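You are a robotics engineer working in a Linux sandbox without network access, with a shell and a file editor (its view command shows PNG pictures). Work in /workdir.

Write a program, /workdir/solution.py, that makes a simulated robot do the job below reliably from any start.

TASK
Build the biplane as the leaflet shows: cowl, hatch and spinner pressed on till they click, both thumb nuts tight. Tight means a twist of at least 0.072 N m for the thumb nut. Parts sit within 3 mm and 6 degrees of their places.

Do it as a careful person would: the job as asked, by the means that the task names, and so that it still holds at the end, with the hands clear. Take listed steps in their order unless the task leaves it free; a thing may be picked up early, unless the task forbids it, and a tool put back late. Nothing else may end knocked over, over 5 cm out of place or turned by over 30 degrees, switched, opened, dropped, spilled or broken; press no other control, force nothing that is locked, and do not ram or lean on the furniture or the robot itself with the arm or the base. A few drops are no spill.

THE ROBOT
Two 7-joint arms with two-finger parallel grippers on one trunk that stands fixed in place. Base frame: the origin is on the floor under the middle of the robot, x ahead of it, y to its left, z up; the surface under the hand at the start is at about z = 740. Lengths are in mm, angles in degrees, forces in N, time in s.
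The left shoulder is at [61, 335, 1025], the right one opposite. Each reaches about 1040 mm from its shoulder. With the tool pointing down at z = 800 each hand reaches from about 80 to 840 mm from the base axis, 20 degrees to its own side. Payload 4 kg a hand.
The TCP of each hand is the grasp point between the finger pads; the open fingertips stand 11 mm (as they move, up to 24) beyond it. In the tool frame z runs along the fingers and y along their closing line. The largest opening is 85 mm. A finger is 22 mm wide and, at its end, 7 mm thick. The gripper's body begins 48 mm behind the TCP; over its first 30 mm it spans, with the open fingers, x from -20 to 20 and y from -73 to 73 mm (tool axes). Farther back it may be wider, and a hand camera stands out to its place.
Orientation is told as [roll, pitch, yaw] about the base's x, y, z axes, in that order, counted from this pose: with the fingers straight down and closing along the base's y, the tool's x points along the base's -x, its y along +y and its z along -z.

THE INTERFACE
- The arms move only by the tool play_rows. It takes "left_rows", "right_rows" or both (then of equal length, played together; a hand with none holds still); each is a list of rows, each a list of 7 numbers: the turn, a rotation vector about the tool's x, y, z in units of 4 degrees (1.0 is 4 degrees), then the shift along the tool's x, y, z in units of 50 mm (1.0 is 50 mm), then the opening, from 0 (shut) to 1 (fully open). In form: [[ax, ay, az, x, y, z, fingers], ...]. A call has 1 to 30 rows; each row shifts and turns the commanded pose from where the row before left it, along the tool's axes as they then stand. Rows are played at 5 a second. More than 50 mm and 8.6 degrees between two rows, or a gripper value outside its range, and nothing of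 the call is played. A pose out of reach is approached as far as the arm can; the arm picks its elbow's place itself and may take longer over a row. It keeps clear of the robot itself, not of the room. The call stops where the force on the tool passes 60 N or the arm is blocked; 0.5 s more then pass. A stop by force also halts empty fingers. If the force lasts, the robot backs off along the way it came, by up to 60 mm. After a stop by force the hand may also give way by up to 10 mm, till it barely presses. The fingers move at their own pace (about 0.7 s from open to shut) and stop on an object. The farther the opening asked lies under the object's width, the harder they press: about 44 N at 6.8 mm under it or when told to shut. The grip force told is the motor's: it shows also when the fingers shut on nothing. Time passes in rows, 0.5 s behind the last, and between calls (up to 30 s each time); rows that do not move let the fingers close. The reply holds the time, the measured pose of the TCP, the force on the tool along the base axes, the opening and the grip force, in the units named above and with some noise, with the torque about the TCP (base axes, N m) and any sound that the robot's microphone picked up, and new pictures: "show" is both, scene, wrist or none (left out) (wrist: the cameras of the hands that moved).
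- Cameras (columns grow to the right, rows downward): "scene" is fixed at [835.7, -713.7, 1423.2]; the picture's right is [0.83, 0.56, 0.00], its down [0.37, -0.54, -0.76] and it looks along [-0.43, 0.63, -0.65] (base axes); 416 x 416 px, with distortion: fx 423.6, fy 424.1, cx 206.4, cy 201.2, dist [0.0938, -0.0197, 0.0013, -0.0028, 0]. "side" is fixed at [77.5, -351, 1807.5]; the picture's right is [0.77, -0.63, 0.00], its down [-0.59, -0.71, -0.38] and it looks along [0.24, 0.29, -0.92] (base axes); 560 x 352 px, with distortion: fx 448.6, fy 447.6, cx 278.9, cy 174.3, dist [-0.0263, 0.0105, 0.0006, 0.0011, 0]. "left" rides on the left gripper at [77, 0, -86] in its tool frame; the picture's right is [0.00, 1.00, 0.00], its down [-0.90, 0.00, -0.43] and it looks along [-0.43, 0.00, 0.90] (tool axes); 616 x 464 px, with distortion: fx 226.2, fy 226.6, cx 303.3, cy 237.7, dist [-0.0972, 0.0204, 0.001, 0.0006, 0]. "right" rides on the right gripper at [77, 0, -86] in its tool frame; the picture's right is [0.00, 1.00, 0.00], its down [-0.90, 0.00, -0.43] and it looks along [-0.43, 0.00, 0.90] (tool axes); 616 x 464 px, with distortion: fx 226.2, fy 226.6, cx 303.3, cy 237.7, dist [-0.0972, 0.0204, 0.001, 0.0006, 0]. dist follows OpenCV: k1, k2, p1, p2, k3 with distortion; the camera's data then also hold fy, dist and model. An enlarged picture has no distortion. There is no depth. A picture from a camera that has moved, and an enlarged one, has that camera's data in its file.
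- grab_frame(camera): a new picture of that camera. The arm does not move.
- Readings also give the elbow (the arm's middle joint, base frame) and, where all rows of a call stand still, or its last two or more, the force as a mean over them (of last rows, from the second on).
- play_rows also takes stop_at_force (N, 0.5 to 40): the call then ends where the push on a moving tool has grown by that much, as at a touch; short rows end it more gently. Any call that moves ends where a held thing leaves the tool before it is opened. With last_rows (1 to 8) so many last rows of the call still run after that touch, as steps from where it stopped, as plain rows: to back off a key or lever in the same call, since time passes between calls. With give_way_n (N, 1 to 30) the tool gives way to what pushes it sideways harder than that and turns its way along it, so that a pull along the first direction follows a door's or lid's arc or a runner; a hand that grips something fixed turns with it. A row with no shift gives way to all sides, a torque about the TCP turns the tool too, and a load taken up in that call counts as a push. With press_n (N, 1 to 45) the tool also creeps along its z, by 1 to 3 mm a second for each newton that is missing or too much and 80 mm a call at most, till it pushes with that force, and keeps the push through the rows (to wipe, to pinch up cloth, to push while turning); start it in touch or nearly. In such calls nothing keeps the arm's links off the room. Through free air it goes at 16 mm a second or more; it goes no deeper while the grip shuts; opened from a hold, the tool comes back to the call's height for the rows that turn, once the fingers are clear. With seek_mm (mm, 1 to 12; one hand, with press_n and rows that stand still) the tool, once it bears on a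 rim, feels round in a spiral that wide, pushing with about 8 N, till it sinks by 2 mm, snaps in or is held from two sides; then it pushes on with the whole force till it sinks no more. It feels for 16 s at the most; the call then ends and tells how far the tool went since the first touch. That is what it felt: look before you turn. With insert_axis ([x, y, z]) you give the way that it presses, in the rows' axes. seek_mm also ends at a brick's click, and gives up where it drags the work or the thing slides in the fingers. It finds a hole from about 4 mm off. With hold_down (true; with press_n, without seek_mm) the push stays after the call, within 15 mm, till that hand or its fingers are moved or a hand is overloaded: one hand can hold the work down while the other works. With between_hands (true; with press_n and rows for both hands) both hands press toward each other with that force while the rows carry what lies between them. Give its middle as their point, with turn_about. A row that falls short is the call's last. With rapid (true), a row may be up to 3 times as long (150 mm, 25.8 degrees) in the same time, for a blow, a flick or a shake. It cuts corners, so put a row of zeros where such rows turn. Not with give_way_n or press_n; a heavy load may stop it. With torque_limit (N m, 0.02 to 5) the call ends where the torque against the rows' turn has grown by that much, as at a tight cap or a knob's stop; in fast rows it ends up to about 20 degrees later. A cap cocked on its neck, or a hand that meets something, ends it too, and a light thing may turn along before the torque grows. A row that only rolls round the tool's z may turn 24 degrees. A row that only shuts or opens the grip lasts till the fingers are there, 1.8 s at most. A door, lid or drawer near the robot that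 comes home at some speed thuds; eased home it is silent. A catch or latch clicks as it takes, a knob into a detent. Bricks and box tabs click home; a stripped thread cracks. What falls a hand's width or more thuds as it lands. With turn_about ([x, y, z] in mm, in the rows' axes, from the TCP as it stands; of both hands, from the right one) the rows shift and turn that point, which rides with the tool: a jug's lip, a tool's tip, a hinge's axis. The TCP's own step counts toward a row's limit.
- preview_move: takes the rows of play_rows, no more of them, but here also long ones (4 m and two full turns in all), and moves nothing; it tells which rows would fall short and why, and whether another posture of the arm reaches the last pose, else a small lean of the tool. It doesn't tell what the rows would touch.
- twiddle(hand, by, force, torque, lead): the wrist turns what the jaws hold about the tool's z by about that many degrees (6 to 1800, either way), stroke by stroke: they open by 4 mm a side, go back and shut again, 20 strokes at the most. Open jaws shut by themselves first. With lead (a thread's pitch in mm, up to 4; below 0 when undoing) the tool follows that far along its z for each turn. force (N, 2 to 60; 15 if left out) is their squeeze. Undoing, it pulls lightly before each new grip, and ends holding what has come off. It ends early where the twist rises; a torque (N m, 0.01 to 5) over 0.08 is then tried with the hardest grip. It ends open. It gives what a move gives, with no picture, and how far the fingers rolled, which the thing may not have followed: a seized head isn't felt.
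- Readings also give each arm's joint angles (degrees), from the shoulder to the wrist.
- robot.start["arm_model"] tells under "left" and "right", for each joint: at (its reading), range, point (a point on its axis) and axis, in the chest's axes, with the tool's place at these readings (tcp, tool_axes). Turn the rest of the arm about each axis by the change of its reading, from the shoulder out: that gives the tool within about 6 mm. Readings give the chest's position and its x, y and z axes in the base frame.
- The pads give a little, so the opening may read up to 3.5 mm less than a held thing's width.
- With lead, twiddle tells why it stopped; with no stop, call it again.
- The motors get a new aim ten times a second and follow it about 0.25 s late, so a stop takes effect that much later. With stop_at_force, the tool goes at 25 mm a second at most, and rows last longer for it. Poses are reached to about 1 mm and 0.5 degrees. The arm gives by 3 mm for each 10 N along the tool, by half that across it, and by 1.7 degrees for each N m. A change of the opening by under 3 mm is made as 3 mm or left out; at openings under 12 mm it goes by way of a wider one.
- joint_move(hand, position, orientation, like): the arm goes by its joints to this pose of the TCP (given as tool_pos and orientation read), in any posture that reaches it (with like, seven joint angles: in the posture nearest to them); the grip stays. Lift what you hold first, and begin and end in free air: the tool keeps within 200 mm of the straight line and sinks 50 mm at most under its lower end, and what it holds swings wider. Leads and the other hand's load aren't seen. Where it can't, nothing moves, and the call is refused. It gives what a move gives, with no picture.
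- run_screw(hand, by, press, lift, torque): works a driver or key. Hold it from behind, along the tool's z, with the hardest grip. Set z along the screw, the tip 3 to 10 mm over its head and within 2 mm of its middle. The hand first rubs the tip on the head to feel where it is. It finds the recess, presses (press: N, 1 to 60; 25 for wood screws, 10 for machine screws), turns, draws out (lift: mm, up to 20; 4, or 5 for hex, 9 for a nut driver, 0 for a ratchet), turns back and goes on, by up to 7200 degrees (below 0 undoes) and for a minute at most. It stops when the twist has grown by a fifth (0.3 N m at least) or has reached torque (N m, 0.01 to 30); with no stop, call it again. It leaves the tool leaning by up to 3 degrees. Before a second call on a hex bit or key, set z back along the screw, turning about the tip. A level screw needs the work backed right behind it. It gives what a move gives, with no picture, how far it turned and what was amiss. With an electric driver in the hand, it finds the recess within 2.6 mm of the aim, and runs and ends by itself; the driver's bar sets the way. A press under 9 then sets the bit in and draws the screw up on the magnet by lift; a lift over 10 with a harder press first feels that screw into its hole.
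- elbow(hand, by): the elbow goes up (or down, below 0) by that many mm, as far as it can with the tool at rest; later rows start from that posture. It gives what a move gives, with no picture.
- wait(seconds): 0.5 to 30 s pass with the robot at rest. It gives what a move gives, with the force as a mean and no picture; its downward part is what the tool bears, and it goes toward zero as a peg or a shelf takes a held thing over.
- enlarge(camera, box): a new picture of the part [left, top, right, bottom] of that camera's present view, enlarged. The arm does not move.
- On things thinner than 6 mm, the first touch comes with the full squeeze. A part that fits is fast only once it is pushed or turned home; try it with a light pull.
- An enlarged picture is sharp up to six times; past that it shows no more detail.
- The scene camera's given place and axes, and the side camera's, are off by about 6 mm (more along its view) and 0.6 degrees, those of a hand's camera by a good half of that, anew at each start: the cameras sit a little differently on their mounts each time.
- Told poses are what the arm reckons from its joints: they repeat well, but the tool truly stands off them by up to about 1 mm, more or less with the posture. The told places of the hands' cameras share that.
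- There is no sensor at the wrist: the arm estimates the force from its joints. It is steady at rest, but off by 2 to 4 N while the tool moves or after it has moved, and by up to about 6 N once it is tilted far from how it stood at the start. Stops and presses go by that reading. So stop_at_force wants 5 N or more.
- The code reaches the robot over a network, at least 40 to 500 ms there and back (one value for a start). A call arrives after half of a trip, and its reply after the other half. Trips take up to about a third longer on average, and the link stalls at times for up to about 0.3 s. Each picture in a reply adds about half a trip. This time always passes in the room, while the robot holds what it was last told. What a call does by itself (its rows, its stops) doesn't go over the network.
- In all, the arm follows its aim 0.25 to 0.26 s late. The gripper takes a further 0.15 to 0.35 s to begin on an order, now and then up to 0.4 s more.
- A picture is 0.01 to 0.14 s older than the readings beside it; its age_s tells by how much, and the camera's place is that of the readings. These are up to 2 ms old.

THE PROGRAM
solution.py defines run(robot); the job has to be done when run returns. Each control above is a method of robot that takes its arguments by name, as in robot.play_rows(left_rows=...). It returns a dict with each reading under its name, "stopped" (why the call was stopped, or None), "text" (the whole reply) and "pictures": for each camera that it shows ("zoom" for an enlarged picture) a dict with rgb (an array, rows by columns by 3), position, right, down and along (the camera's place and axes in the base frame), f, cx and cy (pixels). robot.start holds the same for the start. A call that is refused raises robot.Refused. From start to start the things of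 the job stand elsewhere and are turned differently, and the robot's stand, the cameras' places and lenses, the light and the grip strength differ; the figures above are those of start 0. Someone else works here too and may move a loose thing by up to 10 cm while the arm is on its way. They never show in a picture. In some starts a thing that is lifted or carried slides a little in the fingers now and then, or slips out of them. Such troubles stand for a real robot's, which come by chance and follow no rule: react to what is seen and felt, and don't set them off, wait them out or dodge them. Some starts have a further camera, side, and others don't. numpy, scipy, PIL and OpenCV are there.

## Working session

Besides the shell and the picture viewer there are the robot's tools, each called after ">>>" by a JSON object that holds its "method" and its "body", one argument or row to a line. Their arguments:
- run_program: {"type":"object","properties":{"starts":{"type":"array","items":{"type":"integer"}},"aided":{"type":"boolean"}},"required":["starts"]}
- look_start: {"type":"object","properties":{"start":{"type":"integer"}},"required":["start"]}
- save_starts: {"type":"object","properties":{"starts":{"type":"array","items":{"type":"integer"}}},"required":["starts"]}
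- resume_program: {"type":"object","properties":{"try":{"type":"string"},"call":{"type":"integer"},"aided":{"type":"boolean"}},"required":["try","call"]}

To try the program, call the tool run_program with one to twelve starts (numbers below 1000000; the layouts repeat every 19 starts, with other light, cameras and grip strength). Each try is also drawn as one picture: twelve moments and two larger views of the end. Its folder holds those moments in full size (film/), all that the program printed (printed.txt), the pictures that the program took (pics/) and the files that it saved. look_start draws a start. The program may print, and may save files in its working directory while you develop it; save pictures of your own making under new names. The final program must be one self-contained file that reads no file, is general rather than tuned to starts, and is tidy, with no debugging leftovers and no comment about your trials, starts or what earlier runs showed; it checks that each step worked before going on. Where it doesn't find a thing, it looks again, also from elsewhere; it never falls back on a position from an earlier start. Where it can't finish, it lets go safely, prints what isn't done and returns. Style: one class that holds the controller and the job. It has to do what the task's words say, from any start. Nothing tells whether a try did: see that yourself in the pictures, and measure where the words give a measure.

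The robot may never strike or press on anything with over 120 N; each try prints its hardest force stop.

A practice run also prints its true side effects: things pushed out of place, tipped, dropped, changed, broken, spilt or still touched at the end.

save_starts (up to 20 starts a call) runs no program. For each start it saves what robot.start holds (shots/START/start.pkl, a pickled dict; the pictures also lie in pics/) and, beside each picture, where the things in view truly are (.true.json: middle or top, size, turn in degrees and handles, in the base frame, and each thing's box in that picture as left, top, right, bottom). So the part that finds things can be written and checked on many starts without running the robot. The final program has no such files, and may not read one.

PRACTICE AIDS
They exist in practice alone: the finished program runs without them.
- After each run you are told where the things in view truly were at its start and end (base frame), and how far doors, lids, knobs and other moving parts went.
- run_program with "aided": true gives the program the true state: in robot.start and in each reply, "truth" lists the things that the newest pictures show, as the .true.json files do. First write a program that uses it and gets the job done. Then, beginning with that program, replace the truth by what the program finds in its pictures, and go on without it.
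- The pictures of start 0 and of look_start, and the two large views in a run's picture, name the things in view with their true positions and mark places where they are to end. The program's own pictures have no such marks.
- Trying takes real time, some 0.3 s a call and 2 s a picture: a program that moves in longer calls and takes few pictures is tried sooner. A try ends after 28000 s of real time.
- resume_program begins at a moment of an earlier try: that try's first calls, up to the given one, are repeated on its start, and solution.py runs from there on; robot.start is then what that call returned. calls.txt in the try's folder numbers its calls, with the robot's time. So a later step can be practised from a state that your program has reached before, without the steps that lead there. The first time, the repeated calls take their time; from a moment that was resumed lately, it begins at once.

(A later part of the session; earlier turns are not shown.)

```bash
        return None

    def follow(self, hand, legs):
        rows, start = [], self.aim[hand]
        for goal, spin in legs:
            if spin or not np.allclose(start, goal):
                rows += self.rows(hand, start, goal, spin=spin)
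            start = goal
        return self.play(hand, rows, start) if rows else True

    def travel(self, hand, goal, then=()):
        legs = self.route(hand, goal, then)
        return legs is not None and self.follow(hand, legs)

    def park(self, hand):
        """Takes a hand out of the other's way, turned so that its last joint is mid-range."""
        side = HANDS[hand]
        if side * self.aim[hand][1, 3] < 400 or self.aim[hand][2, 3] < self.board[2, 3] + 280:
            yaw = heading(self.aim[hand] @ DOWN)
            return any(self.travel(hand, frame(430, side * 420, self.board[2, 3] + 300, turn) @ DOWN)
                       for turn in (yaw, side * 90, side * 180))
        return True

E
cat > src/c_vision.py <<'E'
    # ------------------------------------------------------------------------------- seeing

    @staticmethod
    def camera_pose(picture):
        left, _, right = np.linalg.svd(np.c_[picture["right"], picture["down"], picture["along"]])
        pose = frame(*picture["position"])
        pose[:3, :3] = left @ right
        return pose

    def view(self, hand, picture):
        lens = (picture["f"], picture.get("fy", picture["f"]), picture["cx"], picture["cy"],
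                np.array(picture.get("dist", np.zeros(5)), float))
        rgb = cv2.GaussianBlur(picture["rgb"].astype(np.float32), (0, 0), 0.7)
        return View(hand, rgb, self.camera_pose(picture), lens, self.tool(hand), self.width(hand))

    def eye(self, view):
        return view.camera @ self.mount_error[view.hand]

    def project(self, view, points):
        fx, fy, cx, cy, (k1, k2, p1, p2, k3) = view.lens
        local = apply(inv(self.eye(view)), points)
        x, y = (local[..., i] / np.maximum(local[..., 2], 1) for i in (0, 1))
        r2 = np.minimum(x * x + y * y, 4)
        gain = 1 + r2 * (k1 + r2 * (k2 + r2 * k3))
        return np.stack([fx * (x * gain + 2 * p1 * x * y + p2 * (r2 + 2 * x * x)) + cx,
                         fy * (y * gain + 2 * p2 * x * y + p1 * (r2 + 2 * y * y)) + cy], axis=-1)

    def look(self, hand, points=None, margin=10.0):
        """A picture from a hand's camera, enlarged to hold these points with a margin round them."""
        if points is not None:
            planned = self.view(hand, self.wide[hand])._replace(camera=self.tool(hand) @ self.told_mount[hand])
            around = np.asarray(points)[:, None] + box(*(-margin, margin) * 3)
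            size = np.array(planned.rgb.shape[1::-1])
            pixels = np.clip(self.project(planned, around.reshape(-1, 3)), 0, size)
            share = max((np.ptp(pixels, axis=0) / size).max(), 1 / 6)
            if share < 0.7:
                corner = (pixels.min(axis=0) + pixels.max(axis=0) - size * share) / 2
                corner = np.clip(corner, 0, size * (1 - share))
                limits = [int(v) for v in np.r_[corner, corner + size * share]]
                return self.view(hand, self.robot.enlarge(camera=hand, box=limits)["pictures"]["zoom"])
        return self.view(hand, self.robot.grab_frame(camera=hand)["pictures"][hand])

    def viewpoint(self, hand, target, distance, yaw, tilt=0.0):
        """The tool's pose from which its camera sees target, a little ahead of the fingers."""
        pose = frame(yaw=yaw, pitch=-tilt) @ DOWN
        sight = apply(frame(pitch=-8), (0, 0, distance))
        pose[:3, 3] = target - apply(pose, self.told_mount[hand][:3, 3] + sight)
        return pose

    def scene(self, without=()):
        """The (shape, pose) of everything that is known to stand on the table."""
        things = [(body, self.board) for body in (FUSELAGE, STANDS, EASEL) if body is not without]
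        return things + [(PARTS[name].shape, pose) for name, pose in self.poses.items() if name != without]

    def in_the_way(self, view, without):
        """The scene with the hand that took the picture, and what that holds."""
        things = self.scene(without) + [(hand_shape(view.width), view.tool)]
        if view.hand in self.held and self.held[view.hand][0] != without:
            name, pose = self.held[view.hand]
            things.append((PARTS[name].shape, view.tool @ pose))
        return things

    def edge_points(self, view, body, pose, others, spacing):
        """Points on the edges of a shape that the picture should show, and the edges' directions."""
        edges = [body.edges]
        for cloud in body.rounds:
            pixels = self.project(view, apply(pose, cloud)).astype(np.float32)
            edges.append(line(cloud[cv2.convexHull(pixels, returnPoints=False)[:, 0]], True))
        edges = np.concatenate(edges)
        ends = self.project(view, apply(pose, edges))
        lengths = np.minimum(norm(ends[:, 1] - ends[:, 0], axis=1), 900)
        reach = np.cumsum(lengths)
        along = np.arange(spacing / 2, reach[-1], spacing)
        which = np.searchsorted(reach, along)
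        directions = edges[which, 1] - edges[which, 0]
        points = edges[which, 1] - directions * ((reach[which] - along) / lengths[which])[:, None]
        world, eye = apply(pose, points), self.eye(view)
        pixels = self.project(view, world)
        keep = ((pixels > 4) & (pixels < np.array(view.rgb.shape[1::-1]) - 5)).all(axis=1)
        keep &= (world - eye[:3, 3]) @ eye[:3, 2] > 20
        keep[keep] = ~hidden(world[keep], eye[:3, 3], [(body, pose)] + others)
        return points[keep], (directions / norm(directions, axis=1)[:, None])[keep]

    def edge_profiles(self, view, points, directions, pose, pivot, reach):
        """Across each edge point: the picture's contrast at every half pixel up to reach, and how many
        pixels the point moves that way for each of the six steps of the pose about the pivot."""
        world = apply(pose, points)
        pixels = self.project(view, world)
        slopes = np.stack([self.project(view, world + 0.01 * axis) - pixels for axis in np.eye(3)], axis=2) / 0.01
        along = np.einsum("nij,nj->ni", slopes, directions @ pose[:3, :3].T)
        along /= norm(along, axis=1)[:, None] + 1e-9
        across = along[:, ::-1] * (1, -1)
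        per_mm = np.einsum("ni,nij->nj", across, slopes)
        per_radian = np.cross(world - pivot[:3, 3], per_mm)
        jacobian = np.c_[per_mm @ pivot[:3, :3], np.radians(per_radian @ pivot[:3, :3])]
        offsets = np.arange(-2 * reach - 2, 2 * reach + 3) / 2
        colours = 0
        for aside in (-1.5, 0, 1.5):
            grid = ((pixels + aside * along)[:, None] + across[:, None] * offsets[:, None]).astype(np.float32)
            colours += cv2.remap(view.rgb, grid, None, cv2.INTER_CUBIC, borderMode=cv2.BORDER_REPLICATE) / 3
        return norm(colours[:, 4:] - colours[:, :-4], axis=2), jacobian

    @staticmethod
    def best_step(contrast, jacobian, spread):
        """The step, likely within spread, that lays most edge points on contrast."""
        random = np.random.default_rng(0)
        contrast = np.sqrt(np.minimum(contrast, 50))
        middle, width = contrast.shape[1] // 2, norm(jacobian * spread, axis=1).mean()
        steps = np.r_[np.zeros((1, 6)), random.normal(size=(1500, 6)) * spread]
        for share in (0.3, 0.2, 0.13, 0.08, 0.05, 0.03):
            smooth = gaussian_filter1d(contrast, np.clip(share * width, 1, 6), axis=1)
            columns = np.clip(np.rint(2 * steps @ jacobian.T).astype(int) + middle, 0, 2 * middle)
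            merit = smooth[np.arange(len(smooth)), columns].mean(axis=1)
            merit -= 0.03 * ((steps / spread) ** 2).sum(axis=1)
            best = steps[np.argsort(-merit)[:24]]
            steps = np.r_[best, np.repeat(best, 25, axis=0) + random.normal(size=(600, 6)) * spread * share]
        return best[0]

    @staticmethod
    def nearest_edges(contrast):
        """For each profile the place of the contrast peak near its middle, in pixels, and its height."""
        reach = contrast.shape[1] // 2
        peaks = (contrast[:, 1:-1] >= contrast[:, 2:]) & (contrast[:, 1:-1] > contrast[:, :-2])
        merit = np.sqrt(contrast[:, 1:-1]) * peaks * np.exp(-(np.arange(1 - reach, reach) / reach) ** 2)
        column = merit.argmax(axis=1) + 1
        a, b, c = (contrast[np.arange(len(column)), column + i] for i in (-1, 0, 1))
        offset = column - reach + np.clip((a - c) / 2 / np.minimum(a - 2 * b + c, -1e-6), -0.5, 0.5)
        return offset / 2, b * peaks.any(axis=1)

    def fit(self, views, what, guess, spread, pivot=None):
        """The pose of a part (by name) or a fixed shape.  spread says how far off the guess may be:
        in mm along and degrees about the axes of the pivot, which is the guess itself if None."""
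        body = PARTS[what].shape if isinstance(what, str) else what
        pivot = guess if pivot is None else pivot
        spread = np.array(spread, float)
        others = [self.in_the_way(view, what) for view in views]
        step, pose = np.zeros(6), guess

        def sample(spacing):
            found = [(view, *self.edge_points(view, body, pose, things, spacing))
                     for view, things in zip(views, others)]
            return [entry for entry in found if len(entry[1])]

        def measure(samples, reach):
            centre = pivot @ frame(*step[:3])
            results = [self.edge_profiles(*entry, pose, centre, reach) for entry in samples]
            return [np.concatenate(column) for column in zip(*results)]

        for stage, reach in enumerate((None, 4, 3, 2, 2, 2)):
            if stage in (0, 1, 3):
                samples = sample(4 if stage else 8)
                if sum(len(entry[1]) for entry in samples) < 15:
                    return Fit(guess, 0.0, np.diag(spread ** -2.0))
            if reach is None:
                reach = int(np.clip(3 * norm(measure(samples, 1)[1] * spread, axis=1).max(), 6, 80))
                step = self.best_step(*measure(samples, reach), spread)
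            else:
                contrast, jacobian = measure(samples, reach)
                offset, height = self.nearest_edges(contrast)
                weight = np.clip((height - 4) / 25, 0, 1) / (1 + (3 * offset / reach) ** 2) ** 2
                information = jacobian.T @ (jacobian * weight[:, None]) + np.diag(spread ** -2.0)
                step = step + np.linalg.solve(information, jacobian.T @ (weight * offset) - step / spread ** 2)
            pose = pivot @ from_step(step) @ inv(pivot) @ guess
        return Fit(pose, float(np.mean((np.abs(offset) < 1.2) & (height > 7))), information)

    def plan_view(self, view, pose, xs, ys):
        """The picture as it falls on the x-y plane of a pose, and where it shows that plane."""
        grid = np.stack([*np.meshgrid(xs, ys, indexing="ij"), np.zeros((len(xs), len(ys)))], axis=-1)
        world, eye = apply(pose, grid), self.eye(view)
        pixels = self.project(view, world).astype(np.float32)
        seen = ((pixels > 1) & (pixels < np.array(view.rgb.shape[1::-1]) - 2)).all(axis=-1)
        seen &= (world - eye[:3, 3]) @ eye[:3, 2] > 0.5 * norm(world - eye[:3, 3], axis=-1)
        cover = np.zeros(view.rgb.shape[:2], np.uint8)
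        for limits in hand_boxes(view.width)[:8]:
            corners = self.project(view, apply(view.tool, box(*limits) * 1.08))
            cv2.fillConvexPoly(cover, cv2.convexHull(corners.astype(np.int32)), 1)
        seen &= cv2.remap(cover, pixels, None, cv2.INTER_NEAREST) == 0
        return cv2.remap(view.rgb, pixels, None, cv2.INTER_LINEAR), seen

    # ------------------------------------------------------------- finding the board and cameras

    def match_board(self, views, height):
        """The board's rough pose, from the pattern of its yellow wings, and how well that matches."""
        cell, span = 5.0, np.arange(-500, 500.1, 5.0)
        xs, ys = np.arange(-200, 1300, cell), np.arange(-1000, 1000, cell)
        votes = np.zeros((len(xs), len(ys)), np.float32)
        for view in views:
            rgb, seen = self.plan_view(view, frame(z=height + 18), xs, ys)
            red, green, blue = np.moveaxis(rgb + 6, -1, 0)
            votes += seen * np.where((green > 1.9 * blue) & (red > green) & (red < 1.7 * green), 1, -1)
        wings = [apply(part.stand, part.shape.corners)[:, :2] for name, part in PARTS.items()
                 if "wing" in name or name == "tailplane"]

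        def match(yaw):
            pattern = np.zeros((len(span), len(span)), np.uint8)
            for corners in wings:
                cells = (corners @ frame(yaw=yaw)[:2, :2].T - span[0]) / cell
                cv2.fillConvexPoly(pattern, cv2.convexHull(np.rint(cells[:, ::-1]).astype(np.int32)), 1)
            border = cv2.dilate(pattern, np.ones((7, 7), np.uint8)) - pattern
            merit = cv2.matchTemplate(np.sign(votes), pattern - border.astype(np.float32), cv2.TM_CCORR)
            i, j = np.unravel_index(merit.argmax(), merit.shape)
            return merit[i, j] / (pattern + border).sum(), yaw, xs[i] - span[0], ys[j] - span[0]

        rough = max(match(yaw) for yaw in range(-180, 180, 4))[1]
        merit, yaw, x, y = max(match(yaw) for yaw in rough + np.arange(-3, 3.1, 0.5))
        return frame(x, y, height, yaw), merit

    def find_board(self):
        height = 740.0 - TABLE_Z
        views = [self.view(hand, self.wide[hand]) for hand in HANDS]
        for x in (None, 520, 380, 650):
            if x is not None:
                for hand, side in HANDS.items():
                    self.travel(hand, frame(x, side * 220, height + 380) @ DOWN)
                views = [self.look(hand) for hand in HANDS]
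            self.board, merit = self.match_board(views, height)
            if merit > 0.45:
                self.poses = {name: self.board @ part.stand for name, part in PARTS.items()
                              if part.stand is not None}
                return True
        return False

    def calibrate(self, hand):
        """Finds how the camera really sits on the hand, and the board's pose, from several views of
        the fuselage."""
        side = HANDS[hand]
        self.park(self.other(hand))
        sightings = []
        for yaw, tilt in ((30, 0), (120, 0), (210, 0), (120, 28), (30, 28), (90, -12), (180, 20)):
            if len(sightings) == 5:
                break
            target = apply(self.board, (30, 0, 70))
            yaw = self.bearing(hand, self.board) + side * (yaw + 20)
            if not self.travel(hand, self.viewpoint(hand, target, 260, yaw, tilt)):
                continue
            self.wait()
            view = self.look(hand, apply(self.board, box(-66, 150, -30, 30, 60, 112)), 5)
            fit = self.fit([view], FUSELAGE, self.board, (5, 5, 5, 0.6, 0.6, 1.2))
            if fit.score > 0.6:
                sightings.append((view.camera, inv(self.eye(view)) @ fit.pose))
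                self.solve_mount(hand, sightings)
        return len(sightings) >= 3

    def solve_mount(self, hand, sightings):
        def level(x):
            return frame(*x[6:])

        def misfit(x):
            errors = [to_step(inv(level(x)) @ camera @ from_step(x[:6]) @ seen) / (0.3, 0.3, 0.3, 0.1, 0.1, 0.1)
                      for camera, seen in sightings]
            return np.r_[np.ravel(errors), x[:6] / (4, 4, 4, 0.5, 0.5, 0.5)]

        start = np.r_[to_step(self.mount_error[hand]), self.board[:3, 3], heading(self.board)]
        solution = least_squares(misfit, start, loss="soft_l1", f_scale=2).x
        self.mount_error[hand] = from_step(solution[:6])
        change = level(solution) @ inv(self.board)
        self.poses = {name: change @ pose for name, pose in self.poses.items()}
        self.board = level(solution)

    @staticmethod
    def other(hand):
        return "right" if hand == "left" else "left"

E
cat > dev/debug.py <<'E'


import pickle, time, os
class Dbg(BiplaneBuilder):
    nfit=0; save=True
    def log(self,*a):
        with open('log.txt','a') as f: print(f"[{self.reading['time']:.0f}s c{self.robot.n}]",*[np.round(x,2).tolist() if isinstance(x,(np.ndarray,float)) else x for x in a],file=f)
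    def rel(self,pose):
        return to_step(inv(self.board)@pose)
    def play(self,hand,rows,goal,**o):
        ok=super().play(hand,rows,goal,**o)
        if not ok and not o: self.log('NOT ARRIVED',hand,to_step(inv(goal)@self.tool(hand)),self.reading['stopped'],self.robot.lasttext[:0])
        return ok
    def fit(self,views,what,guess,spread,pivot=None):
        t=time.time(); r=super().fit(views,what,guess,spread,pivot); Dbg.nfit+=1
        nm=what if isinstance(what,str) else 'fus'; pv=guess if pivot is None else pivot
        if getattr(self,'quiet',False): return r
        self.log(f'fit{Dbg.nfit}',nm,f'score {r.score:.2f}','d',to_step(inv(pv)@r.pose@inv(guess)@pv),'sd',np.sqrt(np.diag(inv(r.information))),f'{time.time()-t:.1f}s')
        if self.save: self.draw(views,what,r.pose,f'f{Dbg.nfit:03d}_{nm.replace(" ","")}',dict(guess=guess,spread=spread,pivot=pivot))
        return r
    def draw(self,views,what,pose,name,extra={}):
        body=PARTS[what].shape if isinstance(what,str) else what
        for k,v in enumerate(views):
            im=np.ascontiguousarray((255*(np.clip(v.rgb,0,255)/255)**.8).astype(np.uint8)[:,:,::-1]); P,D=self.edge_points(v,body,pose,self.in_the_way(v,what),7)
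            if len(P):
                off,h=self.nearest_edges(self.edge_profiles(v,P,D,pose,pose,2)[0])
                for (a,b),o,m in zip(self.project(v,apply(pose,P)),off,h): cv2.circle(im,(int(a*16),int(b*16)),16,(255,255,0) if abs(o)<1.2 and m>7 else (255,0,255),-1,cv2.LINE_AA,4)
            cv2.imwrite(f'{name}_{k}.jpg',im)
        pickle.dump(dict(views=[tuple(v._replace(rgb=np.clip(v.rgb+.5,0,255).astype(np.uint8))) for v in views],what=what if isinstance(what,str) else None,pose=pose,state=self.state(),**extra),open(name+'.pkl','wb'))
    KEEP='aim opening told_mount mount_error board poses held mounted'.split()
    def state(self): return {k:getattr(self,k) for k in self.KEEP}
    def checkpoint(self,tag):
        pickle.dump(dict(self.state(),wide=self.wide,arm_model=self.robot.start['arm_model']),open(f'state_{self.robot.n}.pkl','wb')); self.log('CHECKPOINT',tag,'call',self.robot.n)
    def solve_mount(self,hand,s):
        super().solve_mount(hand,s); self.log('mount',hand,to_step(self.mount_error[hand]),'board',to_step(self.board))
class Counter:
    def __init__(s,r,n=0): s._r=r; s.n=n; s.start=dict(r.start); s.Refused=r.Refused; s.lasttext=''
    def __getattr__(s,k):
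        f=getattr(s._r,k)
        def g(**a):
            s.n+=1; r=f(**a); s.lasttext=r['text']
            extra={a_:b for a_,b in r.items() if not any(a_.startswith(p) for p in('left_','right_','chest','time','text','pictures','truth','left joints','right joints','left hand would','right hand would')) and b}
            if extra or (k=='preview_move' and 'short' in r['text']):
                with open('log.txt','a') as fh: print(f'   c{s.n} {k}',extra or r['text'][:260],file=fh)
            return r
        return g
def make(robot,state=None):
    if not state: return Dbg(Counter(robot))
    st=pickle.load(open(state,'rb')); c=Counter(robot,int(state.split('_')[-1][:-4])); c.start['arm_model']=st.pop('arm_model'); c.start['pictures']=st['wide']
    b=Dbg(c); b.__dict__.update(st); return b
E
cat > dev/r1.py <<'E'
def run(robot):
    b=make(robot); print(b.find_board(),to_step(b.board).round(1))
    for h in HANDS: print(b.calibrate(h),to_step(b.mount_error[h]).round(2),to_step(b.board).round(2))
    b.checkpoint('calibrated')
E
cat > mk.sh <<'E'
#!/bin/bash
cd /workdir; if [ -z "$1" ]; then cat src/*.py > solution.py; else cat src/*.py dev/debug.py $1 > solution.py; fi; python3 -m py_compile solution.py
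E
chmod +x mk.sh; ./mk.sh dev/r1.py; cat > tmp/t.py <<'E'
import sys,json,glob,time; sys.path.insert(0,'.')
from solution import *
for i in range(19):
    s=pickle.load(open(f'shots/{i}/start.pkl','rb')); b=BiplaneBuilder(type('R',(),dict(start=s)))
    t=time.time(); p,m=b.match_board([b.view(h,b.wide[h]) for h in HANDS],752); print(i,to_step(p)[[0,1,5]].round(1),round(float(m),2),round(time.time()-t,1),end=' | ')
E
python3 tmp/t.py
```

```text
0 [375. -65.   0.] 0.72 0.5 | 1 [425. -10.   0.] 0.72 0.3 | 2 [430. -65.   0.] 0.72 0.3 | 3 [425.   35.    0.5] 0.75 0.2 | 4 [430. 130.   0.] 0.71 0.3 | 5 [375.  35.   0.] 0.74 0.2 | 6 [475.  40.   0.] 0.73 0.2 | 7 [425.  85.   0.] 0.76 0.2 | 8 [475.  35.   0.] 0.7 0.2 | 9 [430. -65.   0.] 0.76 0.2 | 10 [ 5.75e+02  3.50e+01 -5.00e-01] 0.71 0.3 | 11 [380.  35.   0.] 0.74 0.2 | 12 [425.  -15.   -0.5] 0.74 0.2 | 13 [425. 135.   0.] 0.73 0.2 | 14 [425.  35.   0.] 0.78 0.2 | 15 [475.  40.   0.] 0.73 0.2 | 16 [470.   35.   -0.5] 0.68 0.2 | 17 [425. -10.   0.] 0.74 0.2 | 18 [425. -15.   0.] 0.7 0.2 | 
```

>>> {"method": "run_program", "body": {
  "starts": [0,10,4]
}}

```text
start 0: the program ran to its end; ended at 51 s after 44 calls; force stops 0; side effects: none; picture: runs/009_start0/film.png
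truly, at the start (base frame, mm): lower wing middle [543.0, 232.0, 768.0], turned -90.0 degrees; lower wing middle [463.0, -361.0, 768.0], turned -90.0 degrees; wing strut middle [476.0, 70.0, 799.0], turned -90.0 degrees; wing strut middle [476.0, -200.0, 799.0], turned -90.0 degrees; upper wing middle [543.0, -305.0, 768.0], turned -90.0 degrees; tailplane middle [464.0, 240.0, 766.0], turned -90.0 degrees; tail fin middle [545.0, 114.0, 781.0], turned -90.0 degrees; micro receiver middle [249.0, 130.0, 762.0], turned 160.0 degrees; two-cell battery middle [358.0, -392.0, 764.0], turned -167.0 degrees; nose motor middle [337.0, 170.0, 768.0], turned -90.0 degrees; small propeller middle [359.0, 270.0, 782.0], turned -90.0 degrees; thumb nut middle [276.0, -262.0, 758.0], turned 121.0 degrees; thumb nut middle [285.0, -307.0, 758.0], turned 47.0 degrees; top cowl middle [555.0, 23.0, 761.0], turned -97.0 degrees; canopy hatch middle [378.0, -231.0, 766.0], turned -68.0 degrees; spinner cone middle [319.0, -405.0, 781.0], turned -90.0 degrees
truly, at the end (base frame, mm): lower wing middle [543.0, 232.0, 768.0], turned -90.0 degrees; lower wing middle [463.0, -361.0, 768.0], turned -90.0 degrees; wing strut middle [476.0, 70.0, 799.0], turned -90.0 degrees; wing strut middle [476.0, -200.0, 799.0], turned -90.0 degrees; upper wing middle [543.0, -305.0, 768.0], turned -90.0 degrees; tailplane middle [464.0, 240.0, 766.0], turned -90.0 degrees; tail fin middle [545.0, 114.0, 781.0], turned -90.0 degrees; micro receiver middle [249.0, 130.0, 762.0], turned 160.0 degrees; two-cell battery middle [358.0, -392.0, 764.0], turned -167.0 degrees; nose motor middle [337.0, 170.0, 768.0], turned -90.0 degrees; small propeller middle [359.0, 270.0, 782.0], turned -90.0 degrees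; thumb nut middle [276.0, -262.0, 758.0], turned 121.0 degrees; thumb nut middle [285.0, -307.0, 758.0], turned 47.0 degrees; top cowl middle [555.0, 23.0, 761.0], turned -97.0 degrees; canopy hatch middle [378.0, -231.0, 766.0], turned -68.0 degrees; spinner cone middle [319.0, -405.0, 781.0], turned -90.0 degrees
True [375. -65. 752.   0.   0.   0.]
True [-2.29  3.2  -5.61 -0.06 -0.25 -0.31] [ 3.7981e+02 -6.4920e+01  7.5161e+02  0.0000e+00  0.0000e+00  5.0000e-02]
True [ 1.46  0.1  -1.18 -0.   -0.44  0.06] [ 3.7963e+02 -6.5310e+01  7.5052e+02  0.0000e+00  0.0000e+00  1.4000e-01]

start 10: the program ran to its end; ended at 46 s after 43 calls; force stops 0; side effects: none; picture: runs/009_start10/film.png
truly, at the start (base frame, mm): lower wing middle [743.0, 332.0, 768.0], turned -90.0 degrees; lower wing middle [663.0, -261.0, 768.0], turned -90.0 degrees; wing strut middle [676.0, 170.0, 799.0], turned -90.0 degrees; wing strut middle [676.0, -100.0, 799.0], turned -90.0 degrees; upper wing middle [743.0, -205.0, 768.0], turned -90.0 degrees; tailplane middle [664.0, 340.0, 766.0], turned -90.0 degrees; tail fin middle [745.0, 214.0, 781.0], turned -90.0 degrees; micro receiver middle [453.0, 335.0, 762.0], turned -71.0 degrees; two-cell battery middle [544.0, -219.0, 764.0], turned 99.0 degrees; nose motor middle [537.0, 270.0, 768.0], turned -90.0 degrees; small propeller middle [559.0, 370.0, 782.0], turned -90.0 degrees; thumb nut middle [490.0, -198.0, 758.0], turned -64.0 degrees; thumb nut middle [453.0, -116.0, 758.0], turned -145.0 degrees; top cowl middle [439.0, -34.0, 761.0], turned -14.0 degrees; canopy hatch middle [436.0, -276.0, 766.0], turned -14.0 degrees; spinner cone middle [519.0, -305.0, 781.0], turned -90.0 degrees
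truly, at the end (base frame, mm): lower wing middle [743.0, 332.0, 768.0], turned -90.0 degrees; lower wing middle [663.0, -261.0, 768.0], turned -90.0 degrees; wing strut middle [676.0, 170.0, 799.0], turned -90.0 degrees; wing strut middle [676.0, -100.0, 799.0], turned -90.0 degrees; upper wing middle [743.0, -205.0, 768.0], turned -90.0 degrees; tailplane middle [664.0, 340.0, 766.0], turned -90.0 degrees; tail fin middle [745.0, 214.0, 781.0], turned -90.0 degrees; micro receiver middle [453.0, 335.0, 762.0], turned -71.0 degrees; two-cell battery middle [544.0, -219.0, 764.0], turned 99.0 degrees; nose motor middle [537.0, 270.0, 768.0], turned -90.0 degrees; small propeller middle [559.0, 370.0, 782.0], turned -90.0 degrees; thumb nut middle [490.0, -198.0, 758.0], turned -64.0 degrees; thumb nut middle [453.0, -116.0, 758.0], turned -145.0 degrees; top cowl middle [439.0, -34.0, 761.0], turned -14.0 degrees; canopy hatch middle [436.0, -276.0, 766.0], turned -14.0 degrees; spinner cone middle [519.0, -305.0, 781.0], turned -90.0 degrees
True [ 5.75e+02  3.50e+01  7.52e+02  0.00e+00  0.00e+00 -5.00e-01]
True [ 0.32 -1.09  2.58  0.08 -0.03 -0.12] [5.7876e+02 3.5300e+01 7.5209e+02 0.0000e+00 0.0000e+00 2.2000e-01]
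True [-1.32  2.27 -3.39  0.12 -0.06  0.22] [ 5.7871e+02  3.6660e+01  7.5164e+02  0.0000e+00  0.0000e+00 -3.5000e-01]

start 4: the program ran to its end; ended at 71 s after 47 calls; force stops 0; side effects: none; picture: runs/009_start4/film.png
truly, at the start (base frame, mm): lower wing middle [593.0, 431.0, 768.0], turned -90.0 degrees; lower wing middle [513.0, -161.0, 768.0], turned -90.0 degrees; wing strut middle [526.0, 270.0, 799.0], turned -90.0 degrees; wing strut middle [526.0, 0.0, 799.0], turned -90.0 degrees; upper wing middle [593.0, -105.0, 768.0], turned -90.0 degrees; tailplane middle [514.0, 440.0, 766.0], turned -90.0 degrees; tail fin middle [596.0, 314.0, 781.0], turned -90.0 degrees; micro receiver middle [279.0, 226.0, 762.0], turned -15.0 degrees; two-cell battery middle [423.0, -78.0, 764.0], turned 139.0 degrees; nose motor middle [387.0, 370.0, 768.0], turned -90.0 degrees; small propeller middle [409.0, 470.0, 782.0], turned -90.0 degrees; thumb nut middle [252.0, -63.0, 746.0], turned 169.0 degrees; thumb nut middle [469.0, -48.0, 758.0], turned -7.0 degrees; top cowl middle [447.0, 533.0, 761.0], turned -117.0 degrees; canopy hatch middle [317.0, -166.0, 766.0], turned 100.0 degrees; spinner cone middle [369.0, -205.0, 781.0], turned -90.0 degrees
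truly, at the end (base frame, mm): lower wing middle [593.0, 431.0, 768.0], turned -90.0 degrees; lower wing middle [513.0, -161.0, 768.0], turned -90.0 degrees; wing strut middle [526.0, 270.0, 799.0], turned -90.0 degrees; wing strut middle [526.0, 0.0, 799.0], turned -90.0 degrees; upper wing middle [593.0, -105.0, 768.0], turned -90.0 degrees; tailplane middle [514.0, 440.0, 766.0], turned -90.0 degrees; tail fin middle [596.0, 314.0, 781.0], turned -90.0 degrees; micro receiver middle [279.0, 226.0, 762.0], turned -15.0 degrees; two-cell battery middle [423.0, -78.0, 764.0], turned 139.0 degrees; nose motor middle [387.0, 370.0, 768.0], turned -90.0 degrees; small propeller middle [409.0, 470.0, 782.0], turned -90.0 degrees; thumb nut middle [252.0, -63.0, 746.0], turned 169.0 degrees; thumb nut middle [469.0, -48.0, 758.0], turned -7.0 degrees; top cowl middle [447.0, 533.0, 761.0], turned -117.0 degrees; canopy hatch middle [317.0, -166.0, 766.0], turned 100.0 degrees; spinner cone middle [369.0, -205.0, 781.0], turned -90.0 degrees
True [430. 130. 752.   0.   0.   0.]
True [1.9  0.6  3.06 0.25 0.16 0.21] [ 4.2971e+02  1.3480e+02  7.5209e+02  0.0000e+00  0.0000e+00 -5.0000e-02]
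True [-0.05 -1.89 -1.03 -0.19 -0.02  0.13] [ 4.3013e+02  1.3563e+02  7.5089e+02  0.0000e+00  0.0000e+00 -1.5000e-01]
```

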